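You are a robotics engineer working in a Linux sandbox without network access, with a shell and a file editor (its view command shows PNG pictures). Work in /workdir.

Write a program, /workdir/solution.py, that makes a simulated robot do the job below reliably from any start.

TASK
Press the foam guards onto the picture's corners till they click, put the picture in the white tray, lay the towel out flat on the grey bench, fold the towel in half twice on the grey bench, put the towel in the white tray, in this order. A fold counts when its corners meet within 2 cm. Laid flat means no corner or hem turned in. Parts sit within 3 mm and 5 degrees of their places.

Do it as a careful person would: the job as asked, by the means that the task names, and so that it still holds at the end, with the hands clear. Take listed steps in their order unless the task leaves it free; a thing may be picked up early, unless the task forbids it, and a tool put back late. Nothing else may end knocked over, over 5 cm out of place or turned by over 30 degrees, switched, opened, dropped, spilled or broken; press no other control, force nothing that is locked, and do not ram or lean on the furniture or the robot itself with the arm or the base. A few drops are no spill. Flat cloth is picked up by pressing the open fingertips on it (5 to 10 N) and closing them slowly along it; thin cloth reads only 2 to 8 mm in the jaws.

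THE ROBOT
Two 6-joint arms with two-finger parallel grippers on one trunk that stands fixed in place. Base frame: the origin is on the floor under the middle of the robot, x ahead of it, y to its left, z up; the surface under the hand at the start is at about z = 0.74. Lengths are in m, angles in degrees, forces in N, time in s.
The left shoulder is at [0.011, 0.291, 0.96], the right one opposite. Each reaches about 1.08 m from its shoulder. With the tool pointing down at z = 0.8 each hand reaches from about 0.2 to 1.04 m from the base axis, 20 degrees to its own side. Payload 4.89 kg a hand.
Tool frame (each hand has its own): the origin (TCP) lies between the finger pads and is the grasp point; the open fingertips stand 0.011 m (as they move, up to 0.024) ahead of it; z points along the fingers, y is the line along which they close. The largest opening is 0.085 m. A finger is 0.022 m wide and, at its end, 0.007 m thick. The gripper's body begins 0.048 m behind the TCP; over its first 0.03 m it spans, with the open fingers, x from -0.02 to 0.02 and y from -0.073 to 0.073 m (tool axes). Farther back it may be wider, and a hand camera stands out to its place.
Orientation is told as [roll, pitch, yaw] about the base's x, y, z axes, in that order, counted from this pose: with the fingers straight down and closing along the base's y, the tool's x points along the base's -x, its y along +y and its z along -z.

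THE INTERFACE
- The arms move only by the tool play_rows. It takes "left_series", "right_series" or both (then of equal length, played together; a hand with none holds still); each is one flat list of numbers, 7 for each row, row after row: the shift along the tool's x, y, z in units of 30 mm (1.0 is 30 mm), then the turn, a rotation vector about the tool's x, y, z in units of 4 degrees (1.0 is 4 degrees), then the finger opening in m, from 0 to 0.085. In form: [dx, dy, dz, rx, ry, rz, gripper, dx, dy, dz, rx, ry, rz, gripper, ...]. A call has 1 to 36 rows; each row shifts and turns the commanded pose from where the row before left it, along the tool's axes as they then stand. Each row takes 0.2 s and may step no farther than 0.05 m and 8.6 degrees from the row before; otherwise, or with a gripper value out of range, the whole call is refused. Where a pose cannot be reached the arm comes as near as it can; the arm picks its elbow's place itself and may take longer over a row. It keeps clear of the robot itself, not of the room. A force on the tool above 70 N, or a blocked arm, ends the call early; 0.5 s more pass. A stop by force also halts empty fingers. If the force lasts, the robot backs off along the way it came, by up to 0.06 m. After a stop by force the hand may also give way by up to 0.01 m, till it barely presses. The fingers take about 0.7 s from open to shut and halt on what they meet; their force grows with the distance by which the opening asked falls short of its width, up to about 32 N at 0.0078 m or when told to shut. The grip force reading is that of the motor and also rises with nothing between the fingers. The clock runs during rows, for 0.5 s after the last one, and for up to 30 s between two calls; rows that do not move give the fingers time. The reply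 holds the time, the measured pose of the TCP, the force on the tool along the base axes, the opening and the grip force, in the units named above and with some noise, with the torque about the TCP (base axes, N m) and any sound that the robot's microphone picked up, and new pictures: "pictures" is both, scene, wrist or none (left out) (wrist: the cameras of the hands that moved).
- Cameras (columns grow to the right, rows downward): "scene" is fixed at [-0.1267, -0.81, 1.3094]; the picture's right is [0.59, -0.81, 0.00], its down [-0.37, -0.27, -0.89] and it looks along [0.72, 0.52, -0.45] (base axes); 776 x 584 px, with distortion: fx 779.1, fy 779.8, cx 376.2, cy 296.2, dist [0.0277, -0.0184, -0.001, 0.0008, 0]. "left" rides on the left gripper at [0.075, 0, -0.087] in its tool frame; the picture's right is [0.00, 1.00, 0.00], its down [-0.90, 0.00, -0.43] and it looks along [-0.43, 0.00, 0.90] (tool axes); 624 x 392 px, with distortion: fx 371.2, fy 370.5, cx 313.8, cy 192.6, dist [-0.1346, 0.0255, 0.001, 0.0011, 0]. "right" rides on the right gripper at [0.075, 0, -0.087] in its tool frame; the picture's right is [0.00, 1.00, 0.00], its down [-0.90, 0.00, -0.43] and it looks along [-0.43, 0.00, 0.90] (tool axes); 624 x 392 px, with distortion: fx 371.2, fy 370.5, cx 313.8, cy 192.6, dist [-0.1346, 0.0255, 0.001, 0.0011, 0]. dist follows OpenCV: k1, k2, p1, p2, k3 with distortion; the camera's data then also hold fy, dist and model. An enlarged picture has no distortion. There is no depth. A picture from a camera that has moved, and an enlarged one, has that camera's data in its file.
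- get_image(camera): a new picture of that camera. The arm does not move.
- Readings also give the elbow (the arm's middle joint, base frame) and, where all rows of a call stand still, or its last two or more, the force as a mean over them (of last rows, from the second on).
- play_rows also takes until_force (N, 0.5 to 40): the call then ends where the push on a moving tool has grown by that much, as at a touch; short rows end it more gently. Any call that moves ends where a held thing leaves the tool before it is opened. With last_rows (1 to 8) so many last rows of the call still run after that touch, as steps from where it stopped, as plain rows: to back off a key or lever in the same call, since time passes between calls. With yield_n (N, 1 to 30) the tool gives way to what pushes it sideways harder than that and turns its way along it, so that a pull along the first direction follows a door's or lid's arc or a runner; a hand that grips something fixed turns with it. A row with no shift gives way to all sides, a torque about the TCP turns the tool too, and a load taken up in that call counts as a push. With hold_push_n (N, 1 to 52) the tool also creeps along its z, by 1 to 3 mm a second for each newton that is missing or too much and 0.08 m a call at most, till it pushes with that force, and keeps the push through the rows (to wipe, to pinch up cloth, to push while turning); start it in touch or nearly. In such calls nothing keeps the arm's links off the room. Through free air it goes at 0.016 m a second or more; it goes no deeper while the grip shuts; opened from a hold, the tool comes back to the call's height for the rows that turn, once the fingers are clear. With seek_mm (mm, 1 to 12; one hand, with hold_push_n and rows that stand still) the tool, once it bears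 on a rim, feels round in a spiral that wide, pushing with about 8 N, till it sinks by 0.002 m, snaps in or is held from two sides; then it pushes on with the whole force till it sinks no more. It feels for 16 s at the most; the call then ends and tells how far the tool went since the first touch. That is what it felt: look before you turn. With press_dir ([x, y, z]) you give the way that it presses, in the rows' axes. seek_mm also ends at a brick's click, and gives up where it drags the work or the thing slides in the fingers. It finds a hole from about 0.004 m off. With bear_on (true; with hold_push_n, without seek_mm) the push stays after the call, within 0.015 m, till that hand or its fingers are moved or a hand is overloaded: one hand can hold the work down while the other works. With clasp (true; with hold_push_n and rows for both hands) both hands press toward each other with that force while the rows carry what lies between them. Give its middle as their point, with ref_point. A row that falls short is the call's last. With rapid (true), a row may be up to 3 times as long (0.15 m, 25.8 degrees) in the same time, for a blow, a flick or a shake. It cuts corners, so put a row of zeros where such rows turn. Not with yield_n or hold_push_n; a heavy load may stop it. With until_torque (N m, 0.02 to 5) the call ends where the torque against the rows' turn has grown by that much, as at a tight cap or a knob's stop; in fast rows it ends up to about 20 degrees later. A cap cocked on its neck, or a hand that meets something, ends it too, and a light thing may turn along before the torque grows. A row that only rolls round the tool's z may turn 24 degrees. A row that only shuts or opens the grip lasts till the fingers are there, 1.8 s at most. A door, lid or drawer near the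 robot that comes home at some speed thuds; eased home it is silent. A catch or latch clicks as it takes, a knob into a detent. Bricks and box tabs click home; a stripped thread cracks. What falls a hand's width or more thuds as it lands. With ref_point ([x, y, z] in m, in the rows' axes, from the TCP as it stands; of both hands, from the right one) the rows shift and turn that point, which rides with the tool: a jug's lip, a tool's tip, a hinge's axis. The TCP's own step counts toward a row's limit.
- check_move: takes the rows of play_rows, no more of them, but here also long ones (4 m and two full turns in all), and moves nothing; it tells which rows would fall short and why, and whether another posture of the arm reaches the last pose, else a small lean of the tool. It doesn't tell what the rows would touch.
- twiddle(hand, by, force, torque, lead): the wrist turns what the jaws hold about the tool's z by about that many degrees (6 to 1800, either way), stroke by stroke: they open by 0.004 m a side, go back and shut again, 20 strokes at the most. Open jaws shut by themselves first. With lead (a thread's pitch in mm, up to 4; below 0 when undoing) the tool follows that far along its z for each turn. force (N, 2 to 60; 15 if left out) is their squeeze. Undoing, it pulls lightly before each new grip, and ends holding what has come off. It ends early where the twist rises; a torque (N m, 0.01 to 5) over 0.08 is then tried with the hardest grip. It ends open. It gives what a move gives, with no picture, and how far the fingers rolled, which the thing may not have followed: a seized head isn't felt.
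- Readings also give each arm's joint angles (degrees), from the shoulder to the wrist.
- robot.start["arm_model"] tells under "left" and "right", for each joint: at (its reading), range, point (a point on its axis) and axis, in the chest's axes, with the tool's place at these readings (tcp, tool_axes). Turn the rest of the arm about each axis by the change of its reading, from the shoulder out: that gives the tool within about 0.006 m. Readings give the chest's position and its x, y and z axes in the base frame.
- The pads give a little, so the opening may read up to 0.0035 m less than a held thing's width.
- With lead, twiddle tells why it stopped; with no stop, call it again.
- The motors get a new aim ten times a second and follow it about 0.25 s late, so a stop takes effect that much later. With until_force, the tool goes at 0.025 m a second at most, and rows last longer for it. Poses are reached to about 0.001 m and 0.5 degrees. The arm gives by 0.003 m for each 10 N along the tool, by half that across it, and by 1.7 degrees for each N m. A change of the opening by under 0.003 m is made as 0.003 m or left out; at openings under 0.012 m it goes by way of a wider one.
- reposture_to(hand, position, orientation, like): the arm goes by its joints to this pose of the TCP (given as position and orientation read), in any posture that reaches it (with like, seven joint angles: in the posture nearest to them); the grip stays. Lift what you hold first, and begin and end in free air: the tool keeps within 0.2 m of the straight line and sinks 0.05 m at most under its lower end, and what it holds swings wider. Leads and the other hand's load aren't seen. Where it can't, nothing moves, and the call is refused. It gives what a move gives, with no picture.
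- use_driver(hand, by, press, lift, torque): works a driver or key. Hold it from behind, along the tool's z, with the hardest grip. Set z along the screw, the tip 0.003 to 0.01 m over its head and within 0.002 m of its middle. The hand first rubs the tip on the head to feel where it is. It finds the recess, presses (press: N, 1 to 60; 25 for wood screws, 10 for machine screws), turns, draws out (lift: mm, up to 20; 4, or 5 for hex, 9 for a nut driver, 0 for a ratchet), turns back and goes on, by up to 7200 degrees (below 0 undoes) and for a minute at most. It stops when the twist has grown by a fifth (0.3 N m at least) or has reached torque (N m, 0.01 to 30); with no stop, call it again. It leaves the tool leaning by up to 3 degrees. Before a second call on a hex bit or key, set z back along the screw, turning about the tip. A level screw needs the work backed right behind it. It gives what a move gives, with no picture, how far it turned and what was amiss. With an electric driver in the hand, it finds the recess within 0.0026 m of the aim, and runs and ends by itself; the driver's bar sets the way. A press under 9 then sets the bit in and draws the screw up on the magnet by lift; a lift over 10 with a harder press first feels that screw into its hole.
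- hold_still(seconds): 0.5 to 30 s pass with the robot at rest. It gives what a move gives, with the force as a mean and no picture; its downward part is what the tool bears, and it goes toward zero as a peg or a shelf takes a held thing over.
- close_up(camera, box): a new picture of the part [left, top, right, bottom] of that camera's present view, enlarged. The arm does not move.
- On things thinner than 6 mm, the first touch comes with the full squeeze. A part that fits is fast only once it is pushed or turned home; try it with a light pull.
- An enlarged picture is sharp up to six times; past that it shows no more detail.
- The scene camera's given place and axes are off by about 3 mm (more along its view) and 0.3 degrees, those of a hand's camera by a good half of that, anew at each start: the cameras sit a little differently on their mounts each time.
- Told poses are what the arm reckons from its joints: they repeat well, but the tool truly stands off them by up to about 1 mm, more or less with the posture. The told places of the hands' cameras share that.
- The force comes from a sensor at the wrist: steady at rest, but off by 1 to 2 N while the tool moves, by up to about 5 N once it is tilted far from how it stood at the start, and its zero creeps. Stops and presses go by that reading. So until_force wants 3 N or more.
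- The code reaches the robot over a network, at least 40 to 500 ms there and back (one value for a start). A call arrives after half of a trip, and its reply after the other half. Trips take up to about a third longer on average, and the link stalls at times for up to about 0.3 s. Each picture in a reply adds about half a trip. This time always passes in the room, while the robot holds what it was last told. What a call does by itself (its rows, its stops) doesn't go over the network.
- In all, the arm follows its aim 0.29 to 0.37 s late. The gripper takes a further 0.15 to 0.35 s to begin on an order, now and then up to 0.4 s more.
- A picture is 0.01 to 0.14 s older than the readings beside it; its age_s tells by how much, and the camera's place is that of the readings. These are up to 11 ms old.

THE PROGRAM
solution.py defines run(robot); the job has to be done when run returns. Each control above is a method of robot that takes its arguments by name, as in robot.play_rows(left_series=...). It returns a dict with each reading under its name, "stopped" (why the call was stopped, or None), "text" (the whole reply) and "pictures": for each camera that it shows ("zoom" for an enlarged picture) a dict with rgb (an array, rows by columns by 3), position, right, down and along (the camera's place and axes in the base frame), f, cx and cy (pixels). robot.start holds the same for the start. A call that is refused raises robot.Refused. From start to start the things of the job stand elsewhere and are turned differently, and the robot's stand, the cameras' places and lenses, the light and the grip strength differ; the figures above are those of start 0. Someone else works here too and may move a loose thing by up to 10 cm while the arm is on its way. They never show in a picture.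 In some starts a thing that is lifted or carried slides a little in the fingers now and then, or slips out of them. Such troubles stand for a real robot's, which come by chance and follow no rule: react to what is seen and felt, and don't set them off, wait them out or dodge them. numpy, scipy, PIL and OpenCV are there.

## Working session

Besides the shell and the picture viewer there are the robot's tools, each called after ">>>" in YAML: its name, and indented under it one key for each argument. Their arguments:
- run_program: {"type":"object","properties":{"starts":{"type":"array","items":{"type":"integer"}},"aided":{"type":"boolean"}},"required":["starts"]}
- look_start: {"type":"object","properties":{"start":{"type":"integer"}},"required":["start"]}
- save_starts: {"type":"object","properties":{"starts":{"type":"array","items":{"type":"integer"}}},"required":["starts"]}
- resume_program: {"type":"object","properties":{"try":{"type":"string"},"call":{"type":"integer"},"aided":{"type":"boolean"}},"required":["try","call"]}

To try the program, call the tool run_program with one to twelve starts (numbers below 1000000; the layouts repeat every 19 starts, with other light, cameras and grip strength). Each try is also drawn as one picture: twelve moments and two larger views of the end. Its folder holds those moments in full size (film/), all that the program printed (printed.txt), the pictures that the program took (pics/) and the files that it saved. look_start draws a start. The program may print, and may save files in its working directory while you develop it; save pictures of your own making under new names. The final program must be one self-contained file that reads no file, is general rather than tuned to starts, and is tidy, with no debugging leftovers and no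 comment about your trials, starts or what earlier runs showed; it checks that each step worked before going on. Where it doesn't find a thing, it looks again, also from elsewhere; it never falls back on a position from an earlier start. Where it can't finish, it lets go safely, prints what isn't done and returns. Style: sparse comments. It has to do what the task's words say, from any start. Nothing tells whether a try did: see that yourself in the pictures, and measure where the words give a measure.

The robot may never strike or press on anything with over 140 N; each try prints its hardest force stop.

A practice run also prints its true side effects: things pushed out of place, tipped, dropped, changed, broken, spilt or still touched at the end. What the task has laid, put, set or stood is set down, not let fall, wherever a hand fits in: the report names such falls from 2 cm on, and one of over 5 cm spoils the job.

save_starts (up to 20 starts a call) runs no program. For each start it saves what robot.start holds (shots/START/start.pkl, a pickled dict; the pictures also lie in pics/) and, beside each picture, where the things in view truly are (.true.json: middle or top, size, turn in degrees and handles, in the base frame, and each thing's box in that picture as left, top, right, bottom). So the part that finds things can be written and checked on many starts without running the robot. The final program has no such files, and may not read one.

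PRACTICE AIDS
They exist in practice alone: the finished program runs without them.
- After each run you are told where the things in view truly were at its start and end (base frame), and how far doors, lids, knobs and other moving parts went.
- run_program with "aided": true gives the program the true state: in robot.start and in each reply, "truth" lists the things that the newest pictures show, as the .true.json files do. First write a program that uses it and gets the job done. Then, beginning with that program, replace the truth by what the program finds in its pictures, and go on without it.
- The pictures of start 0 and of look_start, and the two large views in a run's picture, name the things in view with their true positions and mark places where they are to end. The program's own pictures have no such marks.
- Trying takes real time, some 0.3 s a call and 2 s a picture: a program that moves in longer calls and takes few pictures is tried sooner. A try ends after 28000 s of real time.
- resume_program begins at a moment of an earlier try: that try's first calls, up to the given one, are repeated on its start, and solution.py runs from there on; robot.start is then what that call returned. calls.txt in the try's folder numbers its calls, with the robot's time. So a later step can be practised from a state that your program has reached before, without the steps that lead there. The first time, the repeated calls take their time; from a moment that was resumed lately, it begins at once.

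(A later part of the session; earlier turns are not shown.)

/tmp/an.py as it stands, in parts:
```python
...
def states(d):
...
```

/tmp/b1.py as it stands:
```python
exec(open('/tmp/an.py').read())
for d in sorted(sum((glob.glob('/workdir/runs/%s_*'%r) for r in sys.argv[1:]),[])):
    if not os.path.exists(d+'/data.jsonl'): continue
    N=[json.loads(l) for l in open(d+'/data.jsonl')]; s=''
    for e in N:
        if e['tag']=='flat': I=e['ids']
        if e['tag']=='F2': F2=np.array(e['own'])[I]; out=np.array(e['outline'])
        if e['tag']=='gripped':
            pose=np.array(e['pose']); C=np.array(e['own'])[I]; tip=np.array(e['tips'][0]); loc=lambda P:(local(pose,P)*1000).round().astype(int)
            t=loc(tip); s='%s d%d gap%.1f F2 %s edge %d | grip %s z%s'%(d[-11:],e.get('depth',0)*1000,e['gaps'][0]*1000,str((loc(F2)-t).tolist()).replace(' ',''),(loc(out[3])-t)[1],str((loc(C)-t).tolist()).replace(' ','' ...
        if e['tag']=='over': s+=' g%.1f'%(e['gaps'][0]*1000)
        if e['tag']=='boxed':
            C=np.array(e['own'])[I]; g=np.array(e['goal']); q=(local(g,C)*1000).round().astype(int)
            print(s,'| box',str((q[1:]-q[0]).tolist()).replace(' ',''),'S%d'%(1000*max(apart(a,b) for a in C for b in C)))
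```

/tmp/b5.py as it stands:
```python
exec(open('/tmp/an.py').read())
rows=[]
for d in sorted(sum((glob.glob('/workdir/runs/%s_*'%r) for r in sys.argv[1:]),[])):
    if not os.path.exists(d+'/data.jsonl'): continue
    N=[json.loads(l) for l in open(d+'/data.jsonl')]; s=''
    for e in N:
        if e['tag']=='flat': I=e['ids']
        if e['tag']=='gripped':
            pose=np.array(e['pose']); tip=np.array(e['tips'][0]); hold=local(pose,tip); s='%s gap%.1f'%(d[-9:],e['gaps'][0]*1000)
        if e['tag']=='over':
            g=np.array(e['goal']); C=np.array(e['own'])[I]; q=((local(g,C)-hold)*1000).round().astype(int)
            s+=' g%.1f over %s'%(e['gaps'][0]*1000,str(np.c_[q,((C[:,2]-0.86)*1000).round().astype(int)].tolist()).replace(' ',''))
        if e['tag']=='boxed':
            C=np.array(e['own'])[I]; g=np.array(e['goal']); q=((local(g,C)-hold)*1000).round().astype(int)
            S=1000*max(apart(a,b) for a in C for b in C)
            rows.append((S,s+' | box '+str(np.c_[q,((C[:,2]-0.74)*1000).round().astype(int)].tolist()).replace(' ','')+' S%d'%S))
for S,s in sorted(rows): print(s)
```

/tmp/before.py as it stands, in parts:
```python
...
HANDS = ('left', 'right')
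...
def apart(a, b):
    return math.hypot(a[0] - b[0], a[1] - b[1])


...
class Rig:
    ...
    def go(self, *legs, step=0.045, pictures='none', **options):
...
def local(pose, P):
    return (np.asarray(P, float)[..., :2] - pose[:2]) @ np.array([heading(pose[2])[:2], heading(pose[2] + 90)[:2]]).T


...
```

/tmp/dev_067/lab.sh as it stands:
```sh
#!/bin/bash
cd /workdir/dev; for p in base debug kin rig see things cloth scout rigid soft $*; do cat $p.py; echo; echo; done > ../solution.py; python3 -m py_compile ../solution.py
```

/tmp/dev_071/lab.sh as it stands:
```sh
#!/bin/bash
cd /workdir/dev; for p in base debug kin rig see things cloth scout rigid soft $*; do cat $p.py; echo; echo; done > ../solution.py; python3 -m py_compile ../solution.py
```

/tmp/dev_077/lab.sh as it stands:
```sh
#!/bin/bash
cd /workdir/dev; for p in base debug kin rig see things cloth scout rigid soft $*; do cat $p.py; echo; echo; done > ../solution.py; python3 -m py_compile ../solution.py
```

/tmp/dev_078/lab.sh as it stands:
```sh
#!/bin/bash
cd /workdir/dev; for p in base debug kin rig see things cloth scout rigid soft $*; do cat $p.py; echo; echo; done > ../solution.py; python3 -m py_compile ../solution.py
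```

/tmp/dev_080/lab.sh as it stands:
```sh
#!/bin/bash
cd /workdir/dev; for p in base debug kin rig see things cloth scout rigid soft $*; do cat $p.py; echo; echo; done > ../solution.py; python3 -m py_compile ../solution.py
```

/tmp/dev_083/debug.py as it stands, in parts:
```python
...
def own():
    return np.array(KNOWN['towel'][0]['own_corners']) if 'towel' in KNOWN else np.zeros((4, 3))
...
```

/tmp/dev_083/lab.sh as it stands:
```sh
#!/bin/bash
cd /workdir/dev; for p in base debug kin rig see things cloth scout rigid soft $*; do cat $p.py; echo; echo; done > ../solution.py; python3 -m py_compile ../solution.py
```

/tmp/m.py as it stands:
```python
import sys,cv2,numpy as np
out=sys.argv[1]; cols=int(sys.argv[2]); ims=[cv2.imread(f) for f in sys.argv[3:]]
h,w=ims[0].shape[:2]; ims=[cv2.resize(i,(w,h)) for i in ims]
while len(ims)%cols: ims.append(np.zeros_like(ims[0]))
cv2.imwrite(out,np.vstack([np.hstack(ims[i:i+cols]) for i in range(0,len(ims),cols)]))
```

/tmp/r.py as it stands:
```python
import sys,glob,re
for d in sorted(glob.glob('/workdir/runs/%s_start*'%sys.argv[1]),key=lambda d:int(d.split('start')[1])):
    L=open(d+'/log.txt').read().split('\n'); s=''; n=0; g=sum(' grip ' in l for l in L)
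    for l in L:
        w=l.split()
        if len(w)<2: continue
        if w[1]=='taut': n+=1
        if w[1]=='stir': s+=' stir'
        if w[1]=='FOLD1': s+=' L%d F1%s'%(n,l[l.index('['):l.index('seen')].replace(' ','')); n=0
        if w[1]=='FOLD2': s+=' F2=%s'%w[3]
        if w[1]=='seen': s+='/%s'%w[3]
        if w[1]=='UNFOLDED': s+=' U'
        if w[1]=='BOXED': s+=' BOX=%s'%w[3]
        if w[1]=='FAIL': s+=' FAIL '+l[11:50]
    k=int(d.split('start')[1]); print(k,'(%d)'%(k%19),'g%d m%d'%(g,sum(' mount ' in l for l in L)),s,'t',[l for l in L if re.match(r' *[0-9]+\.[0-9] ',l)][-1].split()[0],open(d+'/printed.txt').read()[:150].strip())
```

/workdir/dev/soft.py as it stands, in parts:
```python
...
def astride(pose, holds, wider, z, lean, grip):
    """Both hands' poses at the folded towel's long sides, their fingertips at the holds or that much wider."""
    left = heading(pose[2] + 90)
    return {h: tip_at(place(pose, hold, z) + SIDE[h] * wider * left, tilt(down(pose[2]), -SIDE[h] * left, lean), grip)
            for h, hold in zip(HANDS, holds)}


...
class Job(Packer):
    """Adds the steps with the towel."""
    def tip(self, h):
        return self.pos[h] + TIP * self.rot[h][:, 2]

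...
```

>>> run_program:
  starts: [1011,2007,2008,2009,2010,2011,2012,2013,2016,2019,2022,2025]
  aided: true

```text
start 1011: the program ran to its end; ended at 1401 s after 419 calls; force stops 0; side effects: none; picture: runs/086_start1011/film.png
truly, at the start (base frame, m): corner guard middle [0.615, 0.127, 0.763], turned 158.0 degrees; corner guard middle [0.587, 0.057, 0.763], turned 158.0 degrees; corner guard middle [0.522, 0.165, 0.763], turned 158.0 degrees; corner guard middle [0.494, 0.094, 0.763], turned 158.0 degrees; picture middle [0.493, -0.043, 0.764], turned 158.0 degrees; white tray top [0.463, -0.509, 0.744], turned -82.0 degrees; towel middle [0.474, -0.196, 0.767], its own corners [[0.445, -0.234, 0.743], [0.557, -0.266, 0.743], [0.457, -0.049, 0.764], [0.359, -0.257, 0.743]], 26% lying open; grey bench top [0.67, -0.27, 0.74], turned -90.0 degrees; picture board middle [0.522, 0.029, 0.749], turned 158.0 degrees; white tray middle [0.463, -0.509, 0.767], turned -82.0 degrees; orange t-shirt middle [0.671, -0.87, 0.772], its own corners (two of the hem, then the upper outer ends) [[0.586, -0.885, 0.742], [0.663, -0.867, 0.741], [0.719, -0.969, 0.741], [0.614, -0.796, 0.741]], the middle of its top edge [0.761, -0.898, 0.742], 20% lying open
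truly, at the end (base frame, m): corner guard middle [0.422, -0.591, 0.763], turned 7.0 degrees; corner guard middle [0.554, -0.574, 0.763], turned 98.0 degrees; corner guard middle [0.542, -0.481, 0.763], turned -172.0 degrees; picture middle [0.482, -0.536, 0.754], turned 7.0 degrees; white tray top [0.463, -0.509, 0.744], turned -82.0 degrees; towel middle [0.442, -0.505, 0.775], its own corners [[0.347, -0.445, 0.764], [0.342, -0.446, 0.756], [0.35, -0.447, 0.747], [0.344, -0.446, 0.77]], 22% lying open; grey bench top [0.67, -0.27, 0.74], turned -90.0 degrees; white tray middle [0.463, -0.509, 0.767], turned -82.0 degrees

start 2007: the program ran to its end; ended at 560 s after 165 calls; force stops 0; side effects: none; picture: runs/086_start2007/film.png
truly, at the start (base frame, m): corner guard middle [0.459, 0.083, 0.763], turned -92.0 degrees; corner guard middle [0.535, 0.08, 0.763], turned -92.0 degrees; corner guard middle [0.456, -0.017, 0.763], turned -92.0 degrees; corner guard middle [0.532, -0.02, 0.763], turned -92.0 degrees; picture middle [0.661, 0.027, 0.764], turned -92.0 degrees; white tray top [0.453, -0.557, 0.744], turned -85.0 degrees; towel middle [0.501, -0.225, 0.76], its own corners [[0.439, -0.261, 0.743], [0.547, -0.334, 0.743], [0.541, -0.101, 0.744], [0.355, -0.209, 0.745]], 31% lying open; grey bench top [0.67, -0.32, 0.74], turned -90.0 degrees; picture board middle [0.583, 0.029, 0.749], turned -92.0 degrees; white tray middle [0.453, -0.557, 0.767], turned -85.0 degrees
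truly, at the end (base frame, m): corner guard middle [0.542, -0.533, 0.763], turned -175.0 degrees; corner guard middle [0.551, -0.626, 0.763], turned 95.0 degrees; corner guard middle [0.418, -0.639, 0.763], turned 6.0 degrees; picture middle [0.48, -0.586, 0.754], turned -174.0 degrees; towel middle [0.432, -0.554, 0.773], its own corners [[0.335, -0.488, 0.757], [0.334, -0.497, 0.747], [0.359, -0.504, 0.747], [0.33, -0.5, 0.766]], 23% lying open; grey bench top [0.67, -0.32, 0.74], turned -90.0 degrees; white tray middle [0.453, -0.557, 0.767], turned -85.0 degrees

start 2008: the program ran to its end; ended at 1440 s after 464 calls; force stops 0; side effects: none; picture: runs/086_start2008/film.png
truly, at the start (base frame, m): corner guard middle [0.661, -0.162, 0.763], turned 41.0 degrees; corner guard middle [0.612, -0.104, 0.763], turned 41.0 degrees; corner guard middle [0.737, -0.097, 0.763], turned 41.0 degrees; corner guard middle [0.688, -0.039, 0.763], turned 41.0 degrees; picture middle [0.566, 0.026, 0.764], turned 41.0 degrees; white tray top [0.476, -0.569, 0.744], turned -107.0 degrees; towel middle [0.45, -0.219, 0.762], its own corners [[0.413, -0.249, 0.743], [0.517, -0.299, 0.743], [0.439, -0.072, 0.744], [0.314, -0.239, 0.743]], 27% lying open; grey bench top [0.67, -0.32, 0.74], turned -90.0 degrees; white tray middle [0.476, -0.569, 0.767], turned -107.0 degrees; picture board middle [0.617, -0.034, 0.749], turned 41.0 degrees
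truly, at the end (base frame, m): corner guard middle [0.412, -0.631, 0.763], turned -17.0 degrees; corner guard middle [0.54, -0.67, 0.763], turned 73.0 degrees; corner guard middle [0.567, -0.581, 0.763], turned 163.0 degrees; picture middle [0.489, -0.606, 0.754], turned -17.0 degrees; white tray top [0.476, -0.569, 0.744], turned -107.0 degrees; towel middle [0.464, -0.558, 0.775], its own corners [[0.395, -0.468, 0.766], [0.399, -0.467, 0.747], [0.399, -0.467, 0.752], [0.407, -0.457, 0.756]], 23% lying open; grey bench top [0.67, -0.32, 0.74], turned -90.0 degrees; white tray middle [0.476, -0.569, 0.767], turned -107.0 degrees

start 2009: the program ran to its end; ended at 467 s after 144 calls; force stops 0; side effects: none; picture: runs/086_start2009/film.png
truly, at the start (base frame, m): corner guard middle [0.509, 0.252, 0.763], turned -81.0 degrees; corner guard middle [0.584, 0.263, 0.763], turned -81.0 degrees; corner guard middle [0.525, 0.153, 0.763], turned -81.0 degrees; corner guard middle [0.6, 0.165, 0.763], turned -81.0 degrees; picture middle [0.718, 0.234, 0.764], turned -81.0 degrees; towel middle [0.461, -0.009, 0.761], its own corners [[0.4, -0.034, 0.743], [0.51, -0.11, 0.743], [0.515, 0.109, 0.776], [0.309, 0.013, 0.744]], 30% lying open; grey bench top [0.67, -0.12, 0.74], turned -90.0 degrees; picture board middle [0.641, 0.222, 0.749], turned -81.0 degrees; white tray middle [0.473, -0.414, 0.767], turned -62.0 degrees
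truly, at the end (base frame, m): corner guard middle [0.545, -0.354, 0.763], turned -152.0 degrees; corner guard middle [0.589, -0.437, 0.763], turned 118.0 degrees; corner guard middle [0.471, -0.5, 0.763], turned 28.0 degrees; picture middle [0.508, -0.427, 0.754], turned -152.0 degrees; towel middle [0.458, -0.413, 0.775], its own corners [[0.348, -0.382, 0.76], [0.347, -0.384, 0.75], [0.351, -0.389, 0.747], [0.35, -0.391, 0.77]], 23% lying open; grey bench top [0.67, -0.12, 0.74], turned -90.0 degrees; white tray middle [0.473, -0.414, 0.767], turned -62.0 degrees; orange t-shirt middle [0.671, -0.721, 0.772], its own corners (two of the hem, then the upper outer ends) [[0.586, -0.735, 0.742], [0.663, -0.717, 0.741], [0.719, -0.819, 0.741], [0.614, -0.647, 0.741]], the middle of its top edge [0.761, -0.749, 0.742], 20% lying open

start 2010: the program ran to its end; ended at 831 s after 227 calls; force stops 0; side effects: none; picture: runs/086_start2010/film.png
truly, at the start (base frame, m): corner guard middle [0.329, -0.026, 0.763], turned 3.0 degrees; corner guard middle [0.325, 0.05, 0.763], turned 3.0 degrees; corner guard middle [0.425, 0.056, 0.763], turned 1.0 degrees; picture middle [0.368, 0.18, 0.764], turned 3.0 degrees; towel middle [0.417, -0.109, 0.764], its own corners [[0.39, -0.147, 0.743], [0.498, -0.189, 0.743], [0.403, 0.029, 0.757], [0.276, -0.16, 0.745]], 29% lying open; grey bench top [0.62, -0.17, 0.74], turned -90.0 degrees; picture board middle [0.372, 0.102, 0.749], turned 3.0 degrees; white tray middle [0.398, -0.476, 0.767], turned -92.0 degrees
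truly, at the end (base frame, m): corner guard middle [0.355, -0.55, 0.763], turned -3.0 degrees; corner guard middle [0.489, -0.557, 0.763], turned 87.0 degrees; corner guard middle [0.493, -0.463, 0.763], turned 177.0 degrees; picture middle [0.424, -0.507, 0.754], turned -3.0 degrees; white tray top [0.4, -0.475, 0.744], turned -93.0 degrees; towel middle [0.382, -0.468, 0.773], its own corners [[0.295, -0.389, 0.758], [0.293, -0.394, 0.752], [0.295, -0.397, 0.747], [0.293, -0.396, 0.767]], 23% lying open; grey bench top [0.62, -0.17, 0.74], turned -90.0 degrees; white tray middle [0.4, -0.475, 0.767], turned -93.0 degrees; orange t-shirt middle [0.621, -0.77, 0.772], its own corners (two of the hem, then the upper outer ends) [[0.536, -0.785, 0.742], [0.613, -0.767, 0.741], [0.669, -0.869, 0.741], [0.564, -0.696, 0.741]], the middle of its top edge [0.711, -0.798, 0.742], 20% lying open

start 2011: the program ran to its end; ended at 910 s after 290 calls; force stops 0; side effects: none; picture: runs/086_start2011/film.png
truly, at the start (base frame, m): corner guard middle [0.379, -0.089, 0.763], turned -4.0 degrees; corner guard middle [0.384, -0.013, 0.763], turned -4.0 degrees; corner guard middle [0.479, -0.095, 0.763], turned -4.0 degrees; corner guard middle [0.484, -0.02, 0.763], turned -4.0 degrees; picture middle [0.442, 0.111, 0.764], turned -4.0 degrees; towel middle [0.503, -0.222, 0.76], its own corners [[0.477, -0.264, 0.743], [0.588, -0.299, 0.744], [0.503, -0.093, 0.783], [0.355, -0.272, 0.743]], 30% lying open; grey bench top [0.67, -0.27, 0.74], turned -90.0 degrees; white tray middle [0.478, -0.543, 0.767], turned -68.0 degrees; picture board middle [0.437, 0.033, 0.749], turned -4.0 degrees; orange t-shirt middle [0.671, -0.87, 0.772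], its own corners (two of the hem, then the upper outer ends) [[0.586, -0.885, 0.742], [0.663, -0.867, 0.741], [0.719, -0.969, 0.741], [0.614, -0.796, 0.741]], the middle of its top edge [0.761, -0.898, 0.742], 20% lying open
truly, at the end (base frame, m): corner guard middle [0.554, -0.5, 0.763], turned -159.0 degrees; corner guard middle [0.588, -0.587, 0.763], turned 112.0 degrees; corner guard middle [0.463, -0.636, 0.763], turned 22.0 degrees; picture middle [0.509, -0.568, 0.754], turned -159.0 degrees; towel middle [0.46, -0.542, 0.774], its own corners [[0.345, -0.512, 0.771], [0.349, -0.511, 0.747], [0.352, -0.51, 0.756], [0.348, -0.504, 0.762]], 23% lying open; grey bench top [0.67, -0.27, 0.74], turned -90.0 degrees; white tray middle [0.479, -0.543, 0.767], turned -69.0 degrees

start 2012: the program ran to its end; ended at 889 s after 287 calls; force stops 0; side effects: none; picture: runs/086_start2012/film.png
truly, at the start (base frame, m): corner guard middle [0.446, 0.277, 0.763], turned -109.0 degrees; corner guard middle [0.518, 0.252, 0.763], turned -109.0 degrees; corner guard middle [0.414, 0.183, 0.763], turned -109.0 degrees; corner guard middle [0.485, 0.158, 0.763], turned -109.0 degrees; picture middle [0.623, 0.164, 0.764], turned -109.0 degrees; towel middle [0.481, -0.1, 0.762], its own corners [[0.441, -0.124, 0.743], [0.53, -0.2, 0.743], [0.506, 0.046, 0.744], [0.349, -0.087, 0.743]], 27% lying open; grey bench top [0.62, -0.17, 0.74], turned -90.0 degrees; picture board middle [0.549, 0.189, 0.749], turned -109.0 degrees; white tray middle [0.389, -0.459, 0.767], turned -99.0 degrees
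truly, at the end (base frame, m): corner guard middle [0.486, -0.457, 0.763], turned 171.0 degrees; corner guard middle [0.47, -0.549, 0.763], turned 81.0 degrees; corner guard middle [0.339, -0.527, 0.763], turned -10.0 degrees; picture middle [0.412, -0.492, 0.754], turned 171.0 degrees; white tray top [0.391, -0.457, 0.744], turned -99.0 degrees; towel middle [0.381, -0.447, 0.773], its own corners [[0.304, -0.364, 0.752], [0.302, -0.362, 0.757], [0.291, -0.371, 0.766], [0.302, -0.366, 0.747]], 23% lying open; grey bench top [0.62, -0.17, 0.74], turned -90.0 degrees; white tray middle [0.391, -0.457, 0.767], turned -99.0 degrees; orange t-shirt middle [0.621, -0.77, 0.772], its own corners (two of the hem, then the upper outer ends) [[0.536, -0.785, 0.742], [0.613, -0.767, 0.741], [0.669, -0.869, 0.741], [0.564, -0.696, 0.741]], the middle of its top edge [0.711, -0.798, 0.742], 20% lying open

start 2013: the program ran to its end; ended at 503 s after 157 calls; force stops 0; side effects: none; picture: runs/086_start2013/film.png
truly, at the start (base frame, m): corner guard middle [0.636, 0.098, 0.763], turned 104.0 degrees; corner guard middle [0.562, 0.08, 0.763], turned 104.0 degrees; corner guard middle [0.612, 0.195, 0.763], turned 104.0 degrees; corner guard middle [0.539, 0.178, 0.763], turned 104.0 degrees; picture middle [0.426, 0.099, 0.764], turned 104.0 degrees; white tray top [0.473, -0.541, 0.744], turned -87.0 degrees; towel middle [0.421, -0.141, 0.761], its own corners [[0.386, -0.166, 0.743], [0.475, -0.241, 0.743], [0.456, -0.01, 0.743], [0.281, -0.103, 0.743]], 26% lying open; grey bench top [0.67, -0.22, 0.74], turned -90.0 degrees; picture board middle [0.502, 0.117, 0.749], turned 104.0 degrees; white tray middle [0.473, -0.541, 0.767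], turned -87.0 degrees
truly, at the end (base frame, m): corner guard middle [0.435, -0.619, 0.763], turned 2.0 degrees; corner guard middle [0.569, -0.613, 0.763], turned 93.0 degrees; corner guard middle [0.565, -0.52, 0.763], turned -178.0 degrees; picture middle [0.5, -0.569, 0.754], turned 3.0 degrees; towel middle [0.458, -0.537, 0.775], its own corners [[0.37, -0.467, 0.76], [0.368, -0.465, 0.751], [0.368, -0.471, 0.747], [0.366, -0.48, 0.77]], 23% lying open; grey bench top [0.67, -0.22, 0.74], turned -90.0 degrees; white tray middle [0.473, -0.541, 0.767], turned -87.0 degrees

start 2016: the program ran to its end; ended at 792 s after 239 calls; force stops 0; side effects: none; picture: runs/086_start2016/film.png
truly, at the start (base frame, m): corner guard middle [0.655, 0.179, 0.763], turned 177.0 degrees; corner guard middle [0.651, 0.103, 0.763], turned 177.0 degrees; corner guard middle [0.555, 0.184, 0.763], turned 177.0 degrees; corner guard middle [0.551, 0.108, 0.763], turned 177.0 degrees; picture middle [0.595, -0.022, 0.764], turned 177.0 degrees; white tray top [0.458, -0.547, 0.744], turned -91.0 degrees; towel middle [0.43, -0.212, 0.763], its own corners [[0.391, -0.238, 0.743], [0.492, -0.301, 0.743], [0.443, -0.078, 0.743], [0.292, -0.238, 0.743]], 25% lying open; grey bench top [0.67, -0.27, 0.74], turned -90.0 degrees; picture board middle [0.599, 0.056, 0.749], turned 177.0 degrees; white tray middle [0.458, -0.547, 0.767], turned -91.0 degrees
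truly, at the end (base frame, m): corner guard middle [0.549, -0.538, 0.763], turned 179.0 degrees; corner guard middle [0.546, -0.631, 0.763], turned 88.0 degrees; corner guard middle [0.413, -0.627, 0.763], turned -1.0 degrees; picture middle [0.481, -0.582, 0.754], turned 178.0 degrees; towel middle [0.446, -0.541, 0.775], its own corners [[0.35, -0.475, 0.775], [0.378, -0.503, 0.747], [0.354, -0.471, 0.753], [0.355, -0.466, 0.761]], 23% lying open; grey bench top [0.67, -0.27, 0.74], turned -90.0 degrees; white tray middle [0.458, -0.547, 0.767], turned -91.0 degrees

start 2019: the program ran to its end; ended at 611 s after 178 calls; force stops 0; side effects: none; picture: runs/086_start2019/film.png
truly, at the start (base frame, m): corner guard middle [0.463, 0.211, 0.763], turned -170.0 degrees; corner guard middle [0.476, 0.136, 0.763], turned -170.0 degrees; corner guard middle [0.365, 0.193, 0.763], turned -170.0 degrees; corner guard middle [0.378, 0.118, 0.763], turned -170.0 degrees; picture middle [0.45, 0.001, 0.764], turned -170.0 degrees; towel middle [0.518, -0.137, 0.764], its own corners [[0.483, -0.169, 0.743], [0.591, -0.216, 0.743], [0.51, 0.013, 0.776], [0.382, -0.175, 0.743]], 26% lying open; grey bench top [0.67, -0.17, 0.74], turned -90.0 degrees; white tray middle [0.474, -0.424, 0.767], turned -111.0 degrees; picture board middle [0.436, 0.078, 0.749], turned -170.0 degrees
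truly, at the end (base frame, m): corner guard middle [0.565, -0.439, 0.763], turned 159.0 degrees; corner guard middle [0.531, -0.527, 0.763], turned 69.0 degrees; corner guard middle [0.407, -0.479, 0.763], turned -21.0 degrees; picture middle [0.486, -0.459, 0.754], turned 159.0 degrees; white tray top [0.474, -0.424, 0.744], turned -111.0 degrees; towel middle [0.463, -0.414, 0.776], its own corners [[0.408, -0.313, 0.758], [0.408, -0.319, 0.753], [0.408, -0.32, 0.747], [0.406, -0.316, 0.772]], 23% lying open; grey bench top [0.67, -0.17, 0.74], turned -90.0 degrees; white tray middle [0.474, -0.424, 0.767], turned -111.0 degrees

start 2022: the program ran to its end; ended at 540 s after 170 calls; force stops 0; side effects: none; picture: runs/086_start2022/film.png
truly, at the start (base frame, m): corner guard middle [0.711, 0.086, 0.763], turned 131.0 degrees; corner guard middle [0.654, 0.036, 0.763], turned 131.0 degrees; corner guard middle [0.646, 0.162, 0.763], turned 131.0 degrees; corner guard middle [0.588, 0.112, 0.763], turned 131.0 degrees; picture middle [0.525, -0.01, 0.764], turned 131.0 degrees; towel middle [0.597, -0.197, 0.761], its own corners [[0.548, -0.203, 0.743], [0.6, -0.307, 0.743], [0.689, -0.072, 0.744], [0.486, -0.114, 0.769]], 27% lying open; grey bench top [0.72, -0.27, 0.74], turned -90.0 degrees; picture board middle [0.584, 0.041, 0.749], turned 131.0 degrees; white tray middle [0.509, -0.529, 0.767], turned -103.0 degrees
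truly, at the end (base frame, m): corner guard middle [0.451, -0.593, 0.763], turned -13.0 degrees; corner guard middle [0.582, -0.623, 0.763], turned 77.0 degrees; corner guard middle [0.603, -0.532, 0.763], turned 167.0 degrees; picture middle [0.527, -0.563, 0.754], turned -13.0 degrees; towel middle [0.495, -0.52, 0.773], its own corners [[0.426, -0.423, 0.762], [0.425, -0.432, 0.754], [0.425, -0.432, 0.747], [0.419, -0.433, 0.77]], 23% lying open; grey bench top [0.72, -0.27, 0.74], turned -90.0 degrees; white tray middle [0.509, -0.529, 0.767], turned -103.0 degrees

start 2025: the program ran to its end; ended at 629 s after 201 calls; force stops 0; side effects: none; picture: runs/086_start2025/film.png
truly, at the start (base frame, m): corner guard middle [0.498, 0.147, 0.763], turned 157.0 degrees; corner guard middle [0.468, 0.077, 0.763], turned 157.0 degrees; corner guard middle [0.406, 0.186, 0.763], turned 157.0 degrees; corner guard middle [0.376, 0.116, 0.763], turned 157.0 degrees; picture middle [0.373, -0.022, 0.764], turned 157.0 degrees; white tray top [0.384, -0.571, 0.744], turned -85.0 degrees; towel middle [0.403, -0.203, 0.762], its own corners [[0.361, -0.231, 0.743], [0.444, -0.314, 0.745], [0.453, -0.077, 0.761], [0.258, -0.195, 0.744]], 29% lying open; grey bench top [0.62, -0.22, 0.74], turned -90.0 degrees; picture board middle [0.403, 0.05, 0.749], turned 157.0 degrees; white tray middle [0.384, -0.571, 0.767], turned -85.0 degrees; orange t-shirt middle [0.621, -0.82, 0.772], its own corners (two of the hem, then the upper outer ends) [[0.536, -0.835, 0.742], [0.613, -0.817, 0.741], [0.669, -0.919, 0.741], [0.564, -0.746, 0.741]], the middle of its top edge [0.711, -0.848, 0.742], 20% lying open
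truly, at the end (base frame, m): corner guard middle [0.345, -0.647, 0.763], turned 5.0 degrees; corner guard middle [0.478, -0.635, 0.762], turned 95.0 degrees; corner guard middle [0.469, -0.542, 0.763], turned -175.0 degrees; picture middle [0.407, -0.595, 0.754], turned 5.0 degrees; white tray top [0.384, -0.569, 0.744], turned -85.0 degrees; towel middle [0.366, -0.561, 0.775], its own corners [[0.277, -0.495, 0.747], [0.274, -0.497, 0.769], [0.273, -0.495, 0.761], [0.276, -0.493, 0.753]], 23% lying open; grey bench top [0.62, -0.22, 0.74], turned -90.0 degrees; white tray middle [0.384, -0.569, 0.767], turned -85.0 degrees; orange t-shirt middle [0.621, -0.82, 0.772], its own corners (two of the hem, then the upper outer ends) [[0.536, -0.835, 0.742], [0.613, -0.817, 0.741], [0.669, -0.919, 0.741], [0.564, -0.746, 0.741]], the middle of its top edge [0.711, -0.848, 0.742], 20% lying open
```

```bash
cd /workdir; cp /tmp/final_085.py solution.py; python3 /tmp/r.py 086 | cut -c1-200; python3 /tmp/b5.py 086; for s in 2007 2016; do grep -h "in tray\|BOXED\|scoop" runs/086_start$s/log.txt | tail -3 | cut -c1-200; done; python3 /tmp/b1.py 086 | grep -E "2007|2016"; python3 /tmp/m.py /tmp/a.png 2 runs/086_start2007/pics/$(ls runs/086_start2007/pics | grep right.png | tail -1) runs/086_start2016/pics/$(ls runs/086_start2016/pics | grep right.png | tail -1)
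```

```text
1011 (4) g4 m2  L3 F1[1,-3][-2,9] F2=11/13 U L9 F1[1,0][-5,19] F2=14/13 U L3 F1[3,-4][0,8] F2=10/11 BOX=8 t 1395.8 
2007 (12) g4 m2  L3 F1[-4,-8][5,7] F2=11/12 BOX=29 t 555.6 
2008 (13) g4 m2  L2 F1[0,-3][0,8] F2=15/18 U L3 F1[0,-3][-3,10] F2=16/17 U L4 F1[1,-1][-13,11] L3 F1[1,-3][-3,6] F2=14/18 BOX=18 L2 F1[1,-2][-1,9] F2=14/13 BOX=16 t 1434.8 
2009 (14) g4 m2  L1 F1[1,0][0,7] F2=12/11 BOX=9 t 462.5 
2010 (15) g4 m2  L4 F1[-2,-2][0,10] F2=8/10 BOX=7 t 826.4 
2011 (16) g4 m2  L2 F1[2,-2][1,6] F2=9/10 U L3 F1[2,-4][6,11] F2=15/11 BOX=9 t 904.9 
2012 (17) g6 m2  L4 F1[0,-4][9,11] F2=10/15 U L3 F1[3,-2][5,10] F2=15/12 BOX=14 t 884.8 
2013 (18) g4 m2  L2 F1[3,-3][0,11] F2=13/15 BOX=15 t 498.5 
2016 (2) g4 m2  L2 F1[-5,-9][1,4] F2=16/16 U L4 F1[3,-3][0,9] F2=14/15 BOX=44 t 787.7 
2019 (5) g4 m2  L3 F1[2,-1][-5,8] F2=10/12 BOX=7 t 606.6 
2022 (8) g4 m2  L2 F1[4,-7][1,9] F2=11/14 BOX=12 t 535.6 
2025 (11) g4 m2  L2 F1[-1,-4][3,6] F2=8/9 BOX=5 t 624.8 
start2025 gap13.2 g12.8 over [[-32,13,0],[-33,21,5],[-36,24,22],[-33,15,41]] | box [[-28,51,7],[-28,53,14],[-33,51,21],[-32,49,29]] S5
start2019 gap13.6 g12.8 over [[-35,18,-9],[-30,19,0],[-37,21,14],[-31,12,41]] | box [[-29,43,7],[-29,44,13],[-31,50,18],[-32,46,32]] S7
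start2010 gap13.9 g12.7 over [[-41,13,-10],[-40,22,2],[-39,21,17],[-34,11,36]] | box [[-38,41,7],[-39,43,12],[-38,48,17],[-39,42,27]] S7
start1011 gap13.9 g13.6 over [[-29,22,4],[-34,30,11],[-33,22,42],[-34,17,46]] | box [[-32,46,7],[-39,48,16],[-34,48,24],[-37,48,30]] S8
start2011 gap11.8 g11.5 over [[-35,19,-7],[-28,17,9],[-27,22,14],[-28,5,42]] | box [[-37,46,7],[-34,47,16],[-34,54,23],[-41,48,31]] S8
start2009 gap14.0 g12.8 over [[-30,19,-7],[-27,22,-1],[-31,25,23],[-27,12,39]] | box [[-26,49,7],[-27,55,10],[-25,57,20],[-28,48,30]] S9
start2011 gap11.8 g11.8 over [[-33,17,-8],[-28,19,-2],[-33,24,20],[-30,16,38]] | box [[-38,47,3],[-35,53,8],[-34,52,15],[-35,41,22]] S12
start2022 gap13.3 g12.4 over [[-36,15,-7],[-36,18,3],[-32,24,19],[-36,6,42]] | box [[-32,47,7],[-32,47,14],[-33,56,22],[-38,44,30]] S12
start2012 gap14.0 g13.2 over [[-31,19,-8],[-34,21,3],[-31,24,9],[-37,10,40]] | box [[-33,46,7],[-32,48,12],[-34,51,17],[-44,40,26]] S14
start2013 gap13.1 g12.5 over [[-40,19,-7],[-37,27,4],[-33,25,16],[-27,9,40]] | box [[-32,46,7],[-31,52,11],[-29,50,20],[-34,37,30]] S15
start2008 gap13.2 g12.7 over [[-33,16,-5],[-35,21,7],[-31,23,13],[-32,12,40]] | box [[-31,46,7],[-31,47,12],[-26,58,16],[-35,44,26]] S16
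start1011 gap11.6 g10.4 over [[-27,15,3],[-25,22,5],[-34,20,21],[-20,6,41]] | box [[-30,52,3],[-31,65,8],[-28,66,13],[-28,49,23]] S16
start2008 gap12.5 g12.0 over [[-35,28,-2],[-44,17,7],[-38,20,10],[-33,13,48]] | box [[-33,48,7],[-32,54,12],[-19,60,12],[-29,50,28]] S18
start1011 gap11.3 g9.9 over [[-27,12,-9],[-31,18,-1],[-34,31,7],[-28,15,45]] | box [[-39,36,3],[-35,51,3],[-43,56,6],[-37,49,22]] S20
start2007 gap12.2 g11.9 over [[-31,15,-21],[-35,28,-2],[-32,29,15],[-38,11,40]] | box [[-16,33,7],[-40,43,7],[-38,52,17],[-44,40,26]] S29
start2016 gap14.0 g13.2 over [[-27,14,-15],[-35,19,8],[-32,23,15],[-30,11,41]] | box [[-9,15,7],[-34,46,13],[-33,51,21],[-38,42,35]] S43
 508.7 scoop [(0.0122, 0.7488), (0.0097, 0.7459)]
 534.2 BOXED SPREAD 29 [[-24, 9], [-22, 18], [-28, 7]] c [-77, 36] open 0.23 top 0.800
 535.8 in tray area 0.0247 out -36 [-12, 1]
 740.7 scoop [(0.014, 0.7469), (0.0145, 0.7464)]
 766.2 BOXED SPREAD 44 [[-25, 31], [-24, 36], [-29, 27]] c [-71, 17] open 0.23 top 0.798
 767.7 in tray area 0.0255 out -39 [-7, -14]
6_start2007 d50 gap12.2 F2 [[-43,51],[-47,45],[-40,51],[-44,40]] edge 49 | grip [[-34,14],[-37,28],[-35,30],[-37,17]] z[3,8,24,53] g11.9 | box [[-24,10],[-22,19],[-28,7]] S29
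6_start2016 d50 gap14.0 F2 [[-42,51],[-40,49],[-38,51],[-38,38]] edge 48 | grip [[-32,16],[-38,19],[-34,26],[-32,15]] z[3,12,20,48] g13.2 | box [[-24,32],[-23,37],[-28,28]] S43
```

View /tmp/a.png

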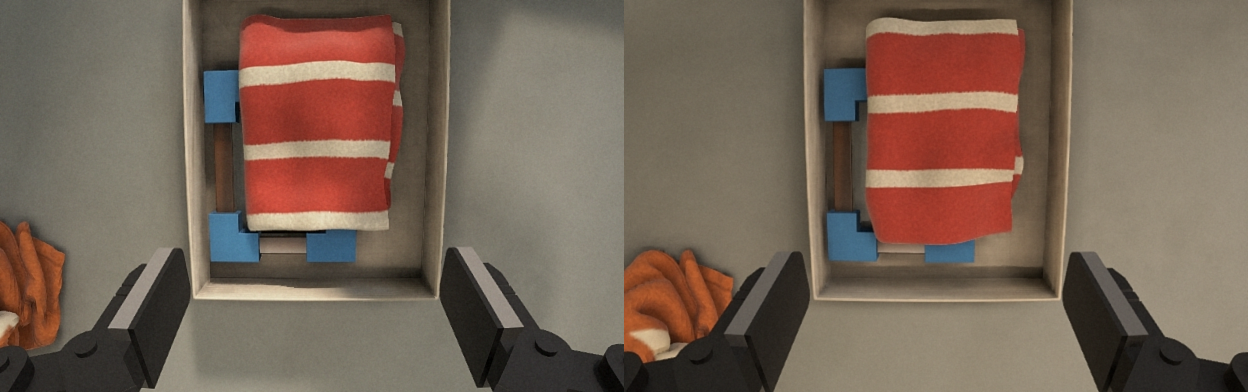

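```bash
cd /workdir; python3 - <<'E'
import json
S={}
for d in ('086_start2007','086_start2016','081_start83','084_start110','086_start2013','086_start2009'):
    N=[json.loads(l) for l in open('runs/%s/data.jsonl'%d)]
    o=[e for e in N if e['tag']=='over'][-1]; I=[e for e in N if e['tag']=='flat'][-1]['ids']
    c=[l.split() for l in open('runs/%s/calls.txt'%d)]; k=min(c,key=lambda w:abs(float(w[1])-o['t']))
    print(d,o['t'],o['pic'],k); S[round(o['t'],1)]=(o['goal'],I)
open('/tmp/states.py','w').write('STATES = %r\n'%S)
E
cat > dev/e46.in <<'E'
def run(robot):
    job = Job(robot); job.grip = dict.fromkeys(HANDS, 0.0); job.front = 0.3
    goal, I = STATES[min(STATES, key=lambda t: abs(t - robot.start['t']))]; goal = np.array(goal)
    holds = [local(goal, job.tip(h)) for h in HANDS]
    def show(tag):
        job.go({h: () for h in HANDS}, pictures='wrist'); C = own()[I]
        print(tag, 'S%.0f' % (1000 * max(apart(a, b) for a in C for b in C)), np.c_[(local(goal, C) - holds[0]) * 1000, (C[:, 2] - 0.74) * 1000].round().astype(int).tolist())
    def pose(step): return astride(goal, holds, *step)
    job.go(*[pose(s) for s in SET], {h: () for h in HANDS}, step=0.012)
    if FILM:
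        show('set')
        for s in LEAVE: job.go(pose(s) | {'rows': 4}, step=0.012); show('leave')
    else:
        job.go(*[pose(s) | {'rows': 4} for s in LEAVE], step=0.012); show('end')
E
cat > /tmp/v.sh <<'E'
#!/bin/bash
cd /workdir; (cat /tmp/states.py; echo "SET = $1"; echo "LEAVE = $2"; echo "FILM = ${3:-0}"; cat dev/e46.in) > dev/e46.py; dev/lab.sh e46
E
chmod +x /tmp/v.sh; /tmp/v.sh "((0, 0.86, 25, 0.0), (0, 0.8, 25, 0.0), (0.006, 0.783, 25, 0.0))" "((0.022, 0.785, 25, 0.045), (0.032, 0.798, 25, 0.045), (0.045, 0.86, 25, 0.045))"
```

```text
086_start2007 519.6 153 ['153', '519.6', 's', 'play_rows']
086_start2016 751.6 227 ['227', '751.6', 's', 'play_rows']
081_start83 427.7 141 ['141', '427.7', 's', 'play_rows']
084_start110 782.3 227 ['227', '782.3', 's', 'play_rows']
086_start2013 450.1 140 ['140', '450.1', 's', 'play_rows']
086_start2009 414.7 127 ['127', '414.7', 's', 'play_rows']
```

```bash
cd /workdir; cat /tmp/v.sh; ls dev; wc -l /tmp/final_085.py; cat dev/e46.py 2>/dev/null | head -80
```

```text
#!/bin/bash
cd /workdir; (cat /tmp/states.py; echo "SET = $1"; echo "LEAVE = $2"; echo "FILM = ${3:-0}"; cat dev/e46.in) > dev/e46.py; dev/lab.sh e46
base.py
build.sh
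cam.py
cloth.py
data.py
debug.py
e1.py
e10.py
e11.py
e12.py
e13.py
e14.py
e15.py
e16.py
e17.py
e18.py
e19.py
e2.py
e20.py
e21.py
e22.py
e23.py
e24.py
e25.py
e26.py
e27.py
e28.py
e29.py
e3.py
e30.py
e31.py
e32.py
e33.py
e34.py
e35.py
e36.py
e37.py
e38.py
e39.py
e4.py
e40.py
e41.py
e42.py
e43.py
e44.py
e45.py
e46.in
e46.py
e5.py
e6.py
e7.py
e8.py
e9.py
exp.py
fake.py
kcheck.py
kin.py
lab.py
lab.sh
layouts.py
main.py
mont.py
par.py
rig.py
rigid.py
scout.py
see.py
soft.py
things.py
util.py
var.sh
1591 /tmp/final_085.py
STATES = {519.6: ([0.4388230248878314, -0.5329531527529746, 5.44752864891467], [2, 1, 0, 3]), 751.6: ([0.4480908839311264, -0.5221181411548151, -1.3954027817205201], [1, 2, 3, 0]), 427.7: ([0.5334813693751919, -0.4845974500607955, 1.6802923061800357], [2, 1, 0, 3]), 782.3: ([0.41744186765377816, -0.44927747290558817, -1.4609603735186738], [0, 3, 2, 1]), 450.1: ([0.46204004658555786, -0.5155064759650572, 2.803783067887707], [2, 1, 0, 3]), 414.7: ([0.45086241658613435, -0.3939301554309221, 28.37665695283249], [2, 1, 0, 3])}
SET = ((0, 0.86, 25, 0.0), (0, 0.8, 25, 0.0), (0.006, 0.783, 25, 0.0))
LEAVE = ((0.022, 0.785, 25, 0.045), (0.032, 0.798, 25, 0.045), (0.045, 0.86, 25, 0.045))
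FILM = 0
def run(robot):
    job = Job(robot); job.grip = dict.fromkeys(HANDS, 0.0); job.front = 0.3
    goal, I = STATES[min(STATES, key=lambda t: abs(t - robot.start['t']))]; goal = np.array(goal)
    holds = [local(goal, job.tip(h)) for h in HANDS]
    def show(tag):
        job.go({h: () for h in HANDS}, pictures='wrist'); C = own()[I]
        print(tag, 'S%.0f' % (1000 * max(apart(a, b) for a in C for b in C)), np.c_[(local(goal, C) - holds[0]) * 1000, (C[:, 2] - 0.74) * 1000].round().astype(int).tolist())
    def pose(step): return astride(goal, holds, *step)
    job.go(*[pose(s) for s in SET], {h: () for h in HANDS}, step=0.012)
    if FILM:
        show('set')
        for s in LEAVE: job.go(pose(s) | {'rows': 4}, step=0.012); show('leave')
    else:
        job.go(*[pose(s) | {'rows': 4} for s in LEAVE], step=0.012); show('end')
```

```bash
cd /workdir; grep -n "SETTING\|LEAVING" -n dev/soft.py; sed -n '/^def stow/,/^def [a-z_]*(.*):$/p' dev/soft.py | head -150; ls runs | tail -20
```

```text
3:SETTING = ((0, 0.86, 25, 0.0), (0, 0.795, 25, 0.0), (0.006, 0.776, 25, 0.0))
4:LEAVING = ((0.022, 0.778, 25, 0.045), (0.032, 0.794, 25, 0.045), (0.045, 0.86, 25, 0.045))
310:            legs = [astride(self.in_tray(*NEST) + shift, holds, *step) for step in SETTING + LEAVING]
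342:            return [astride(start + t * (end - start), holds, *SETTING[0]) for t in np.linspace(0, 1, 5)[1:]]
344:        self.go(astride(pose, holds, 0, 0.77, 33, 0.0), astride(pose, holds, *SETTING[0]), step=0.015)
356:        self.go(*[astride(goal, holds, *step) for step in SETTING], {h: () for h in HANDS}, step=0.012)
357:        self.go(*[astride(goal, holds, *step) | {'rows': 4} for step in LEAVING], step=0.012)
085_start1011
085_start1012
085_start1013
085_start1014
085_start1015
085_start1016
085_start1017
085_start1018
086_start1011
086_start2007
086_start2008
086_start2009
086_start2010
086_start2011
086_start2012
086_start2013
086_start2016
086_start2019
086_start2022
086_start2025
```

>>> resume_program:
  try: "086_start2007"
  call: 153
  aided: true

```text
start 2007: the program ran to its end; ended at 528 s after 3 calls; force stops 0; side effects: none; picture: runs/087_start2007/film.png
truly, at the start (base frame, m): corner guard middle [0.459, 0.083, 0.763], turned -92.0 degrees; corner guard middle [0.535, 0.08, 0.763], turned -92.0 degrees; corner guard middle [0.456, -0.017, 0.763], turned -92.0 degrees; corner guard middle [0.532, -0.02, 0.763], turned -92.0 degrees; picture middle [0.661, 0.027, 0.764], turned -92.0 degrees; white tray top [0.453, -0.557, 0.744], turned -85.0 degrees; towel middle [0.501, -0.225, 0.76], its own corners [[0.439, -0.261, 0.743], [0.547, -0.334, 0.743], [0.541, -0.101, 0.744], [0.355, -0.209, 0.745]], 31% lying open; grey bench top [0.67, -0.32, 0.74], turned -90.0 degrees; picture board middle [0.583, 0.029, 0.749], turned -92.0 degrees; white tray middle [0.453, -0.557, 0.767], turned -85.0 degrees
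truly, at the end (base frame, m): corner guard middle [0.542, -0.533, 0.763], turned -175.0 degrees; corner guard middle [0.551, -0.626, 0.763], turned 95.0 degrees; corner guard middle [0.418, -0.639, 0.763], turned 6.0 degrees; picture middle [0.48, -0.586, 0.754], turned -174.0 degrees; white tray top [0.453, -0.557, 0.744], turned -85.0 degrees; towel middle [0.433, -0.555, 0.774], its own corners [[0.337, -0.491, 0.762], [0.34, -0.496, 0.747], [0.351, -0.494, 0.747], [0.331, -0.506, 0.767]], 23% lying open; grey bench top [0.67, -0.32, 0.74], turned -90.0 degrees; white tray middle [0.453, -0.557, 0.767], turned -85.0 degrees; orange t-shirt middle [0.671, -0.92, 0.772], its own corners (two of the hem, then the upper outer ends) [[0.586, -0.935, 0.742], [0.663, -0.917, 0.741], [0.719, -1.019, 0.741], [0.614, -0.846, 0.741]], the middle of its top edge [0.761, -0.948, 0.742], 20% lying open
end S23 [[-22, 44, 7], [-33, 43, 7], [-36, 48, 22], [-43, 34, 27]]
```

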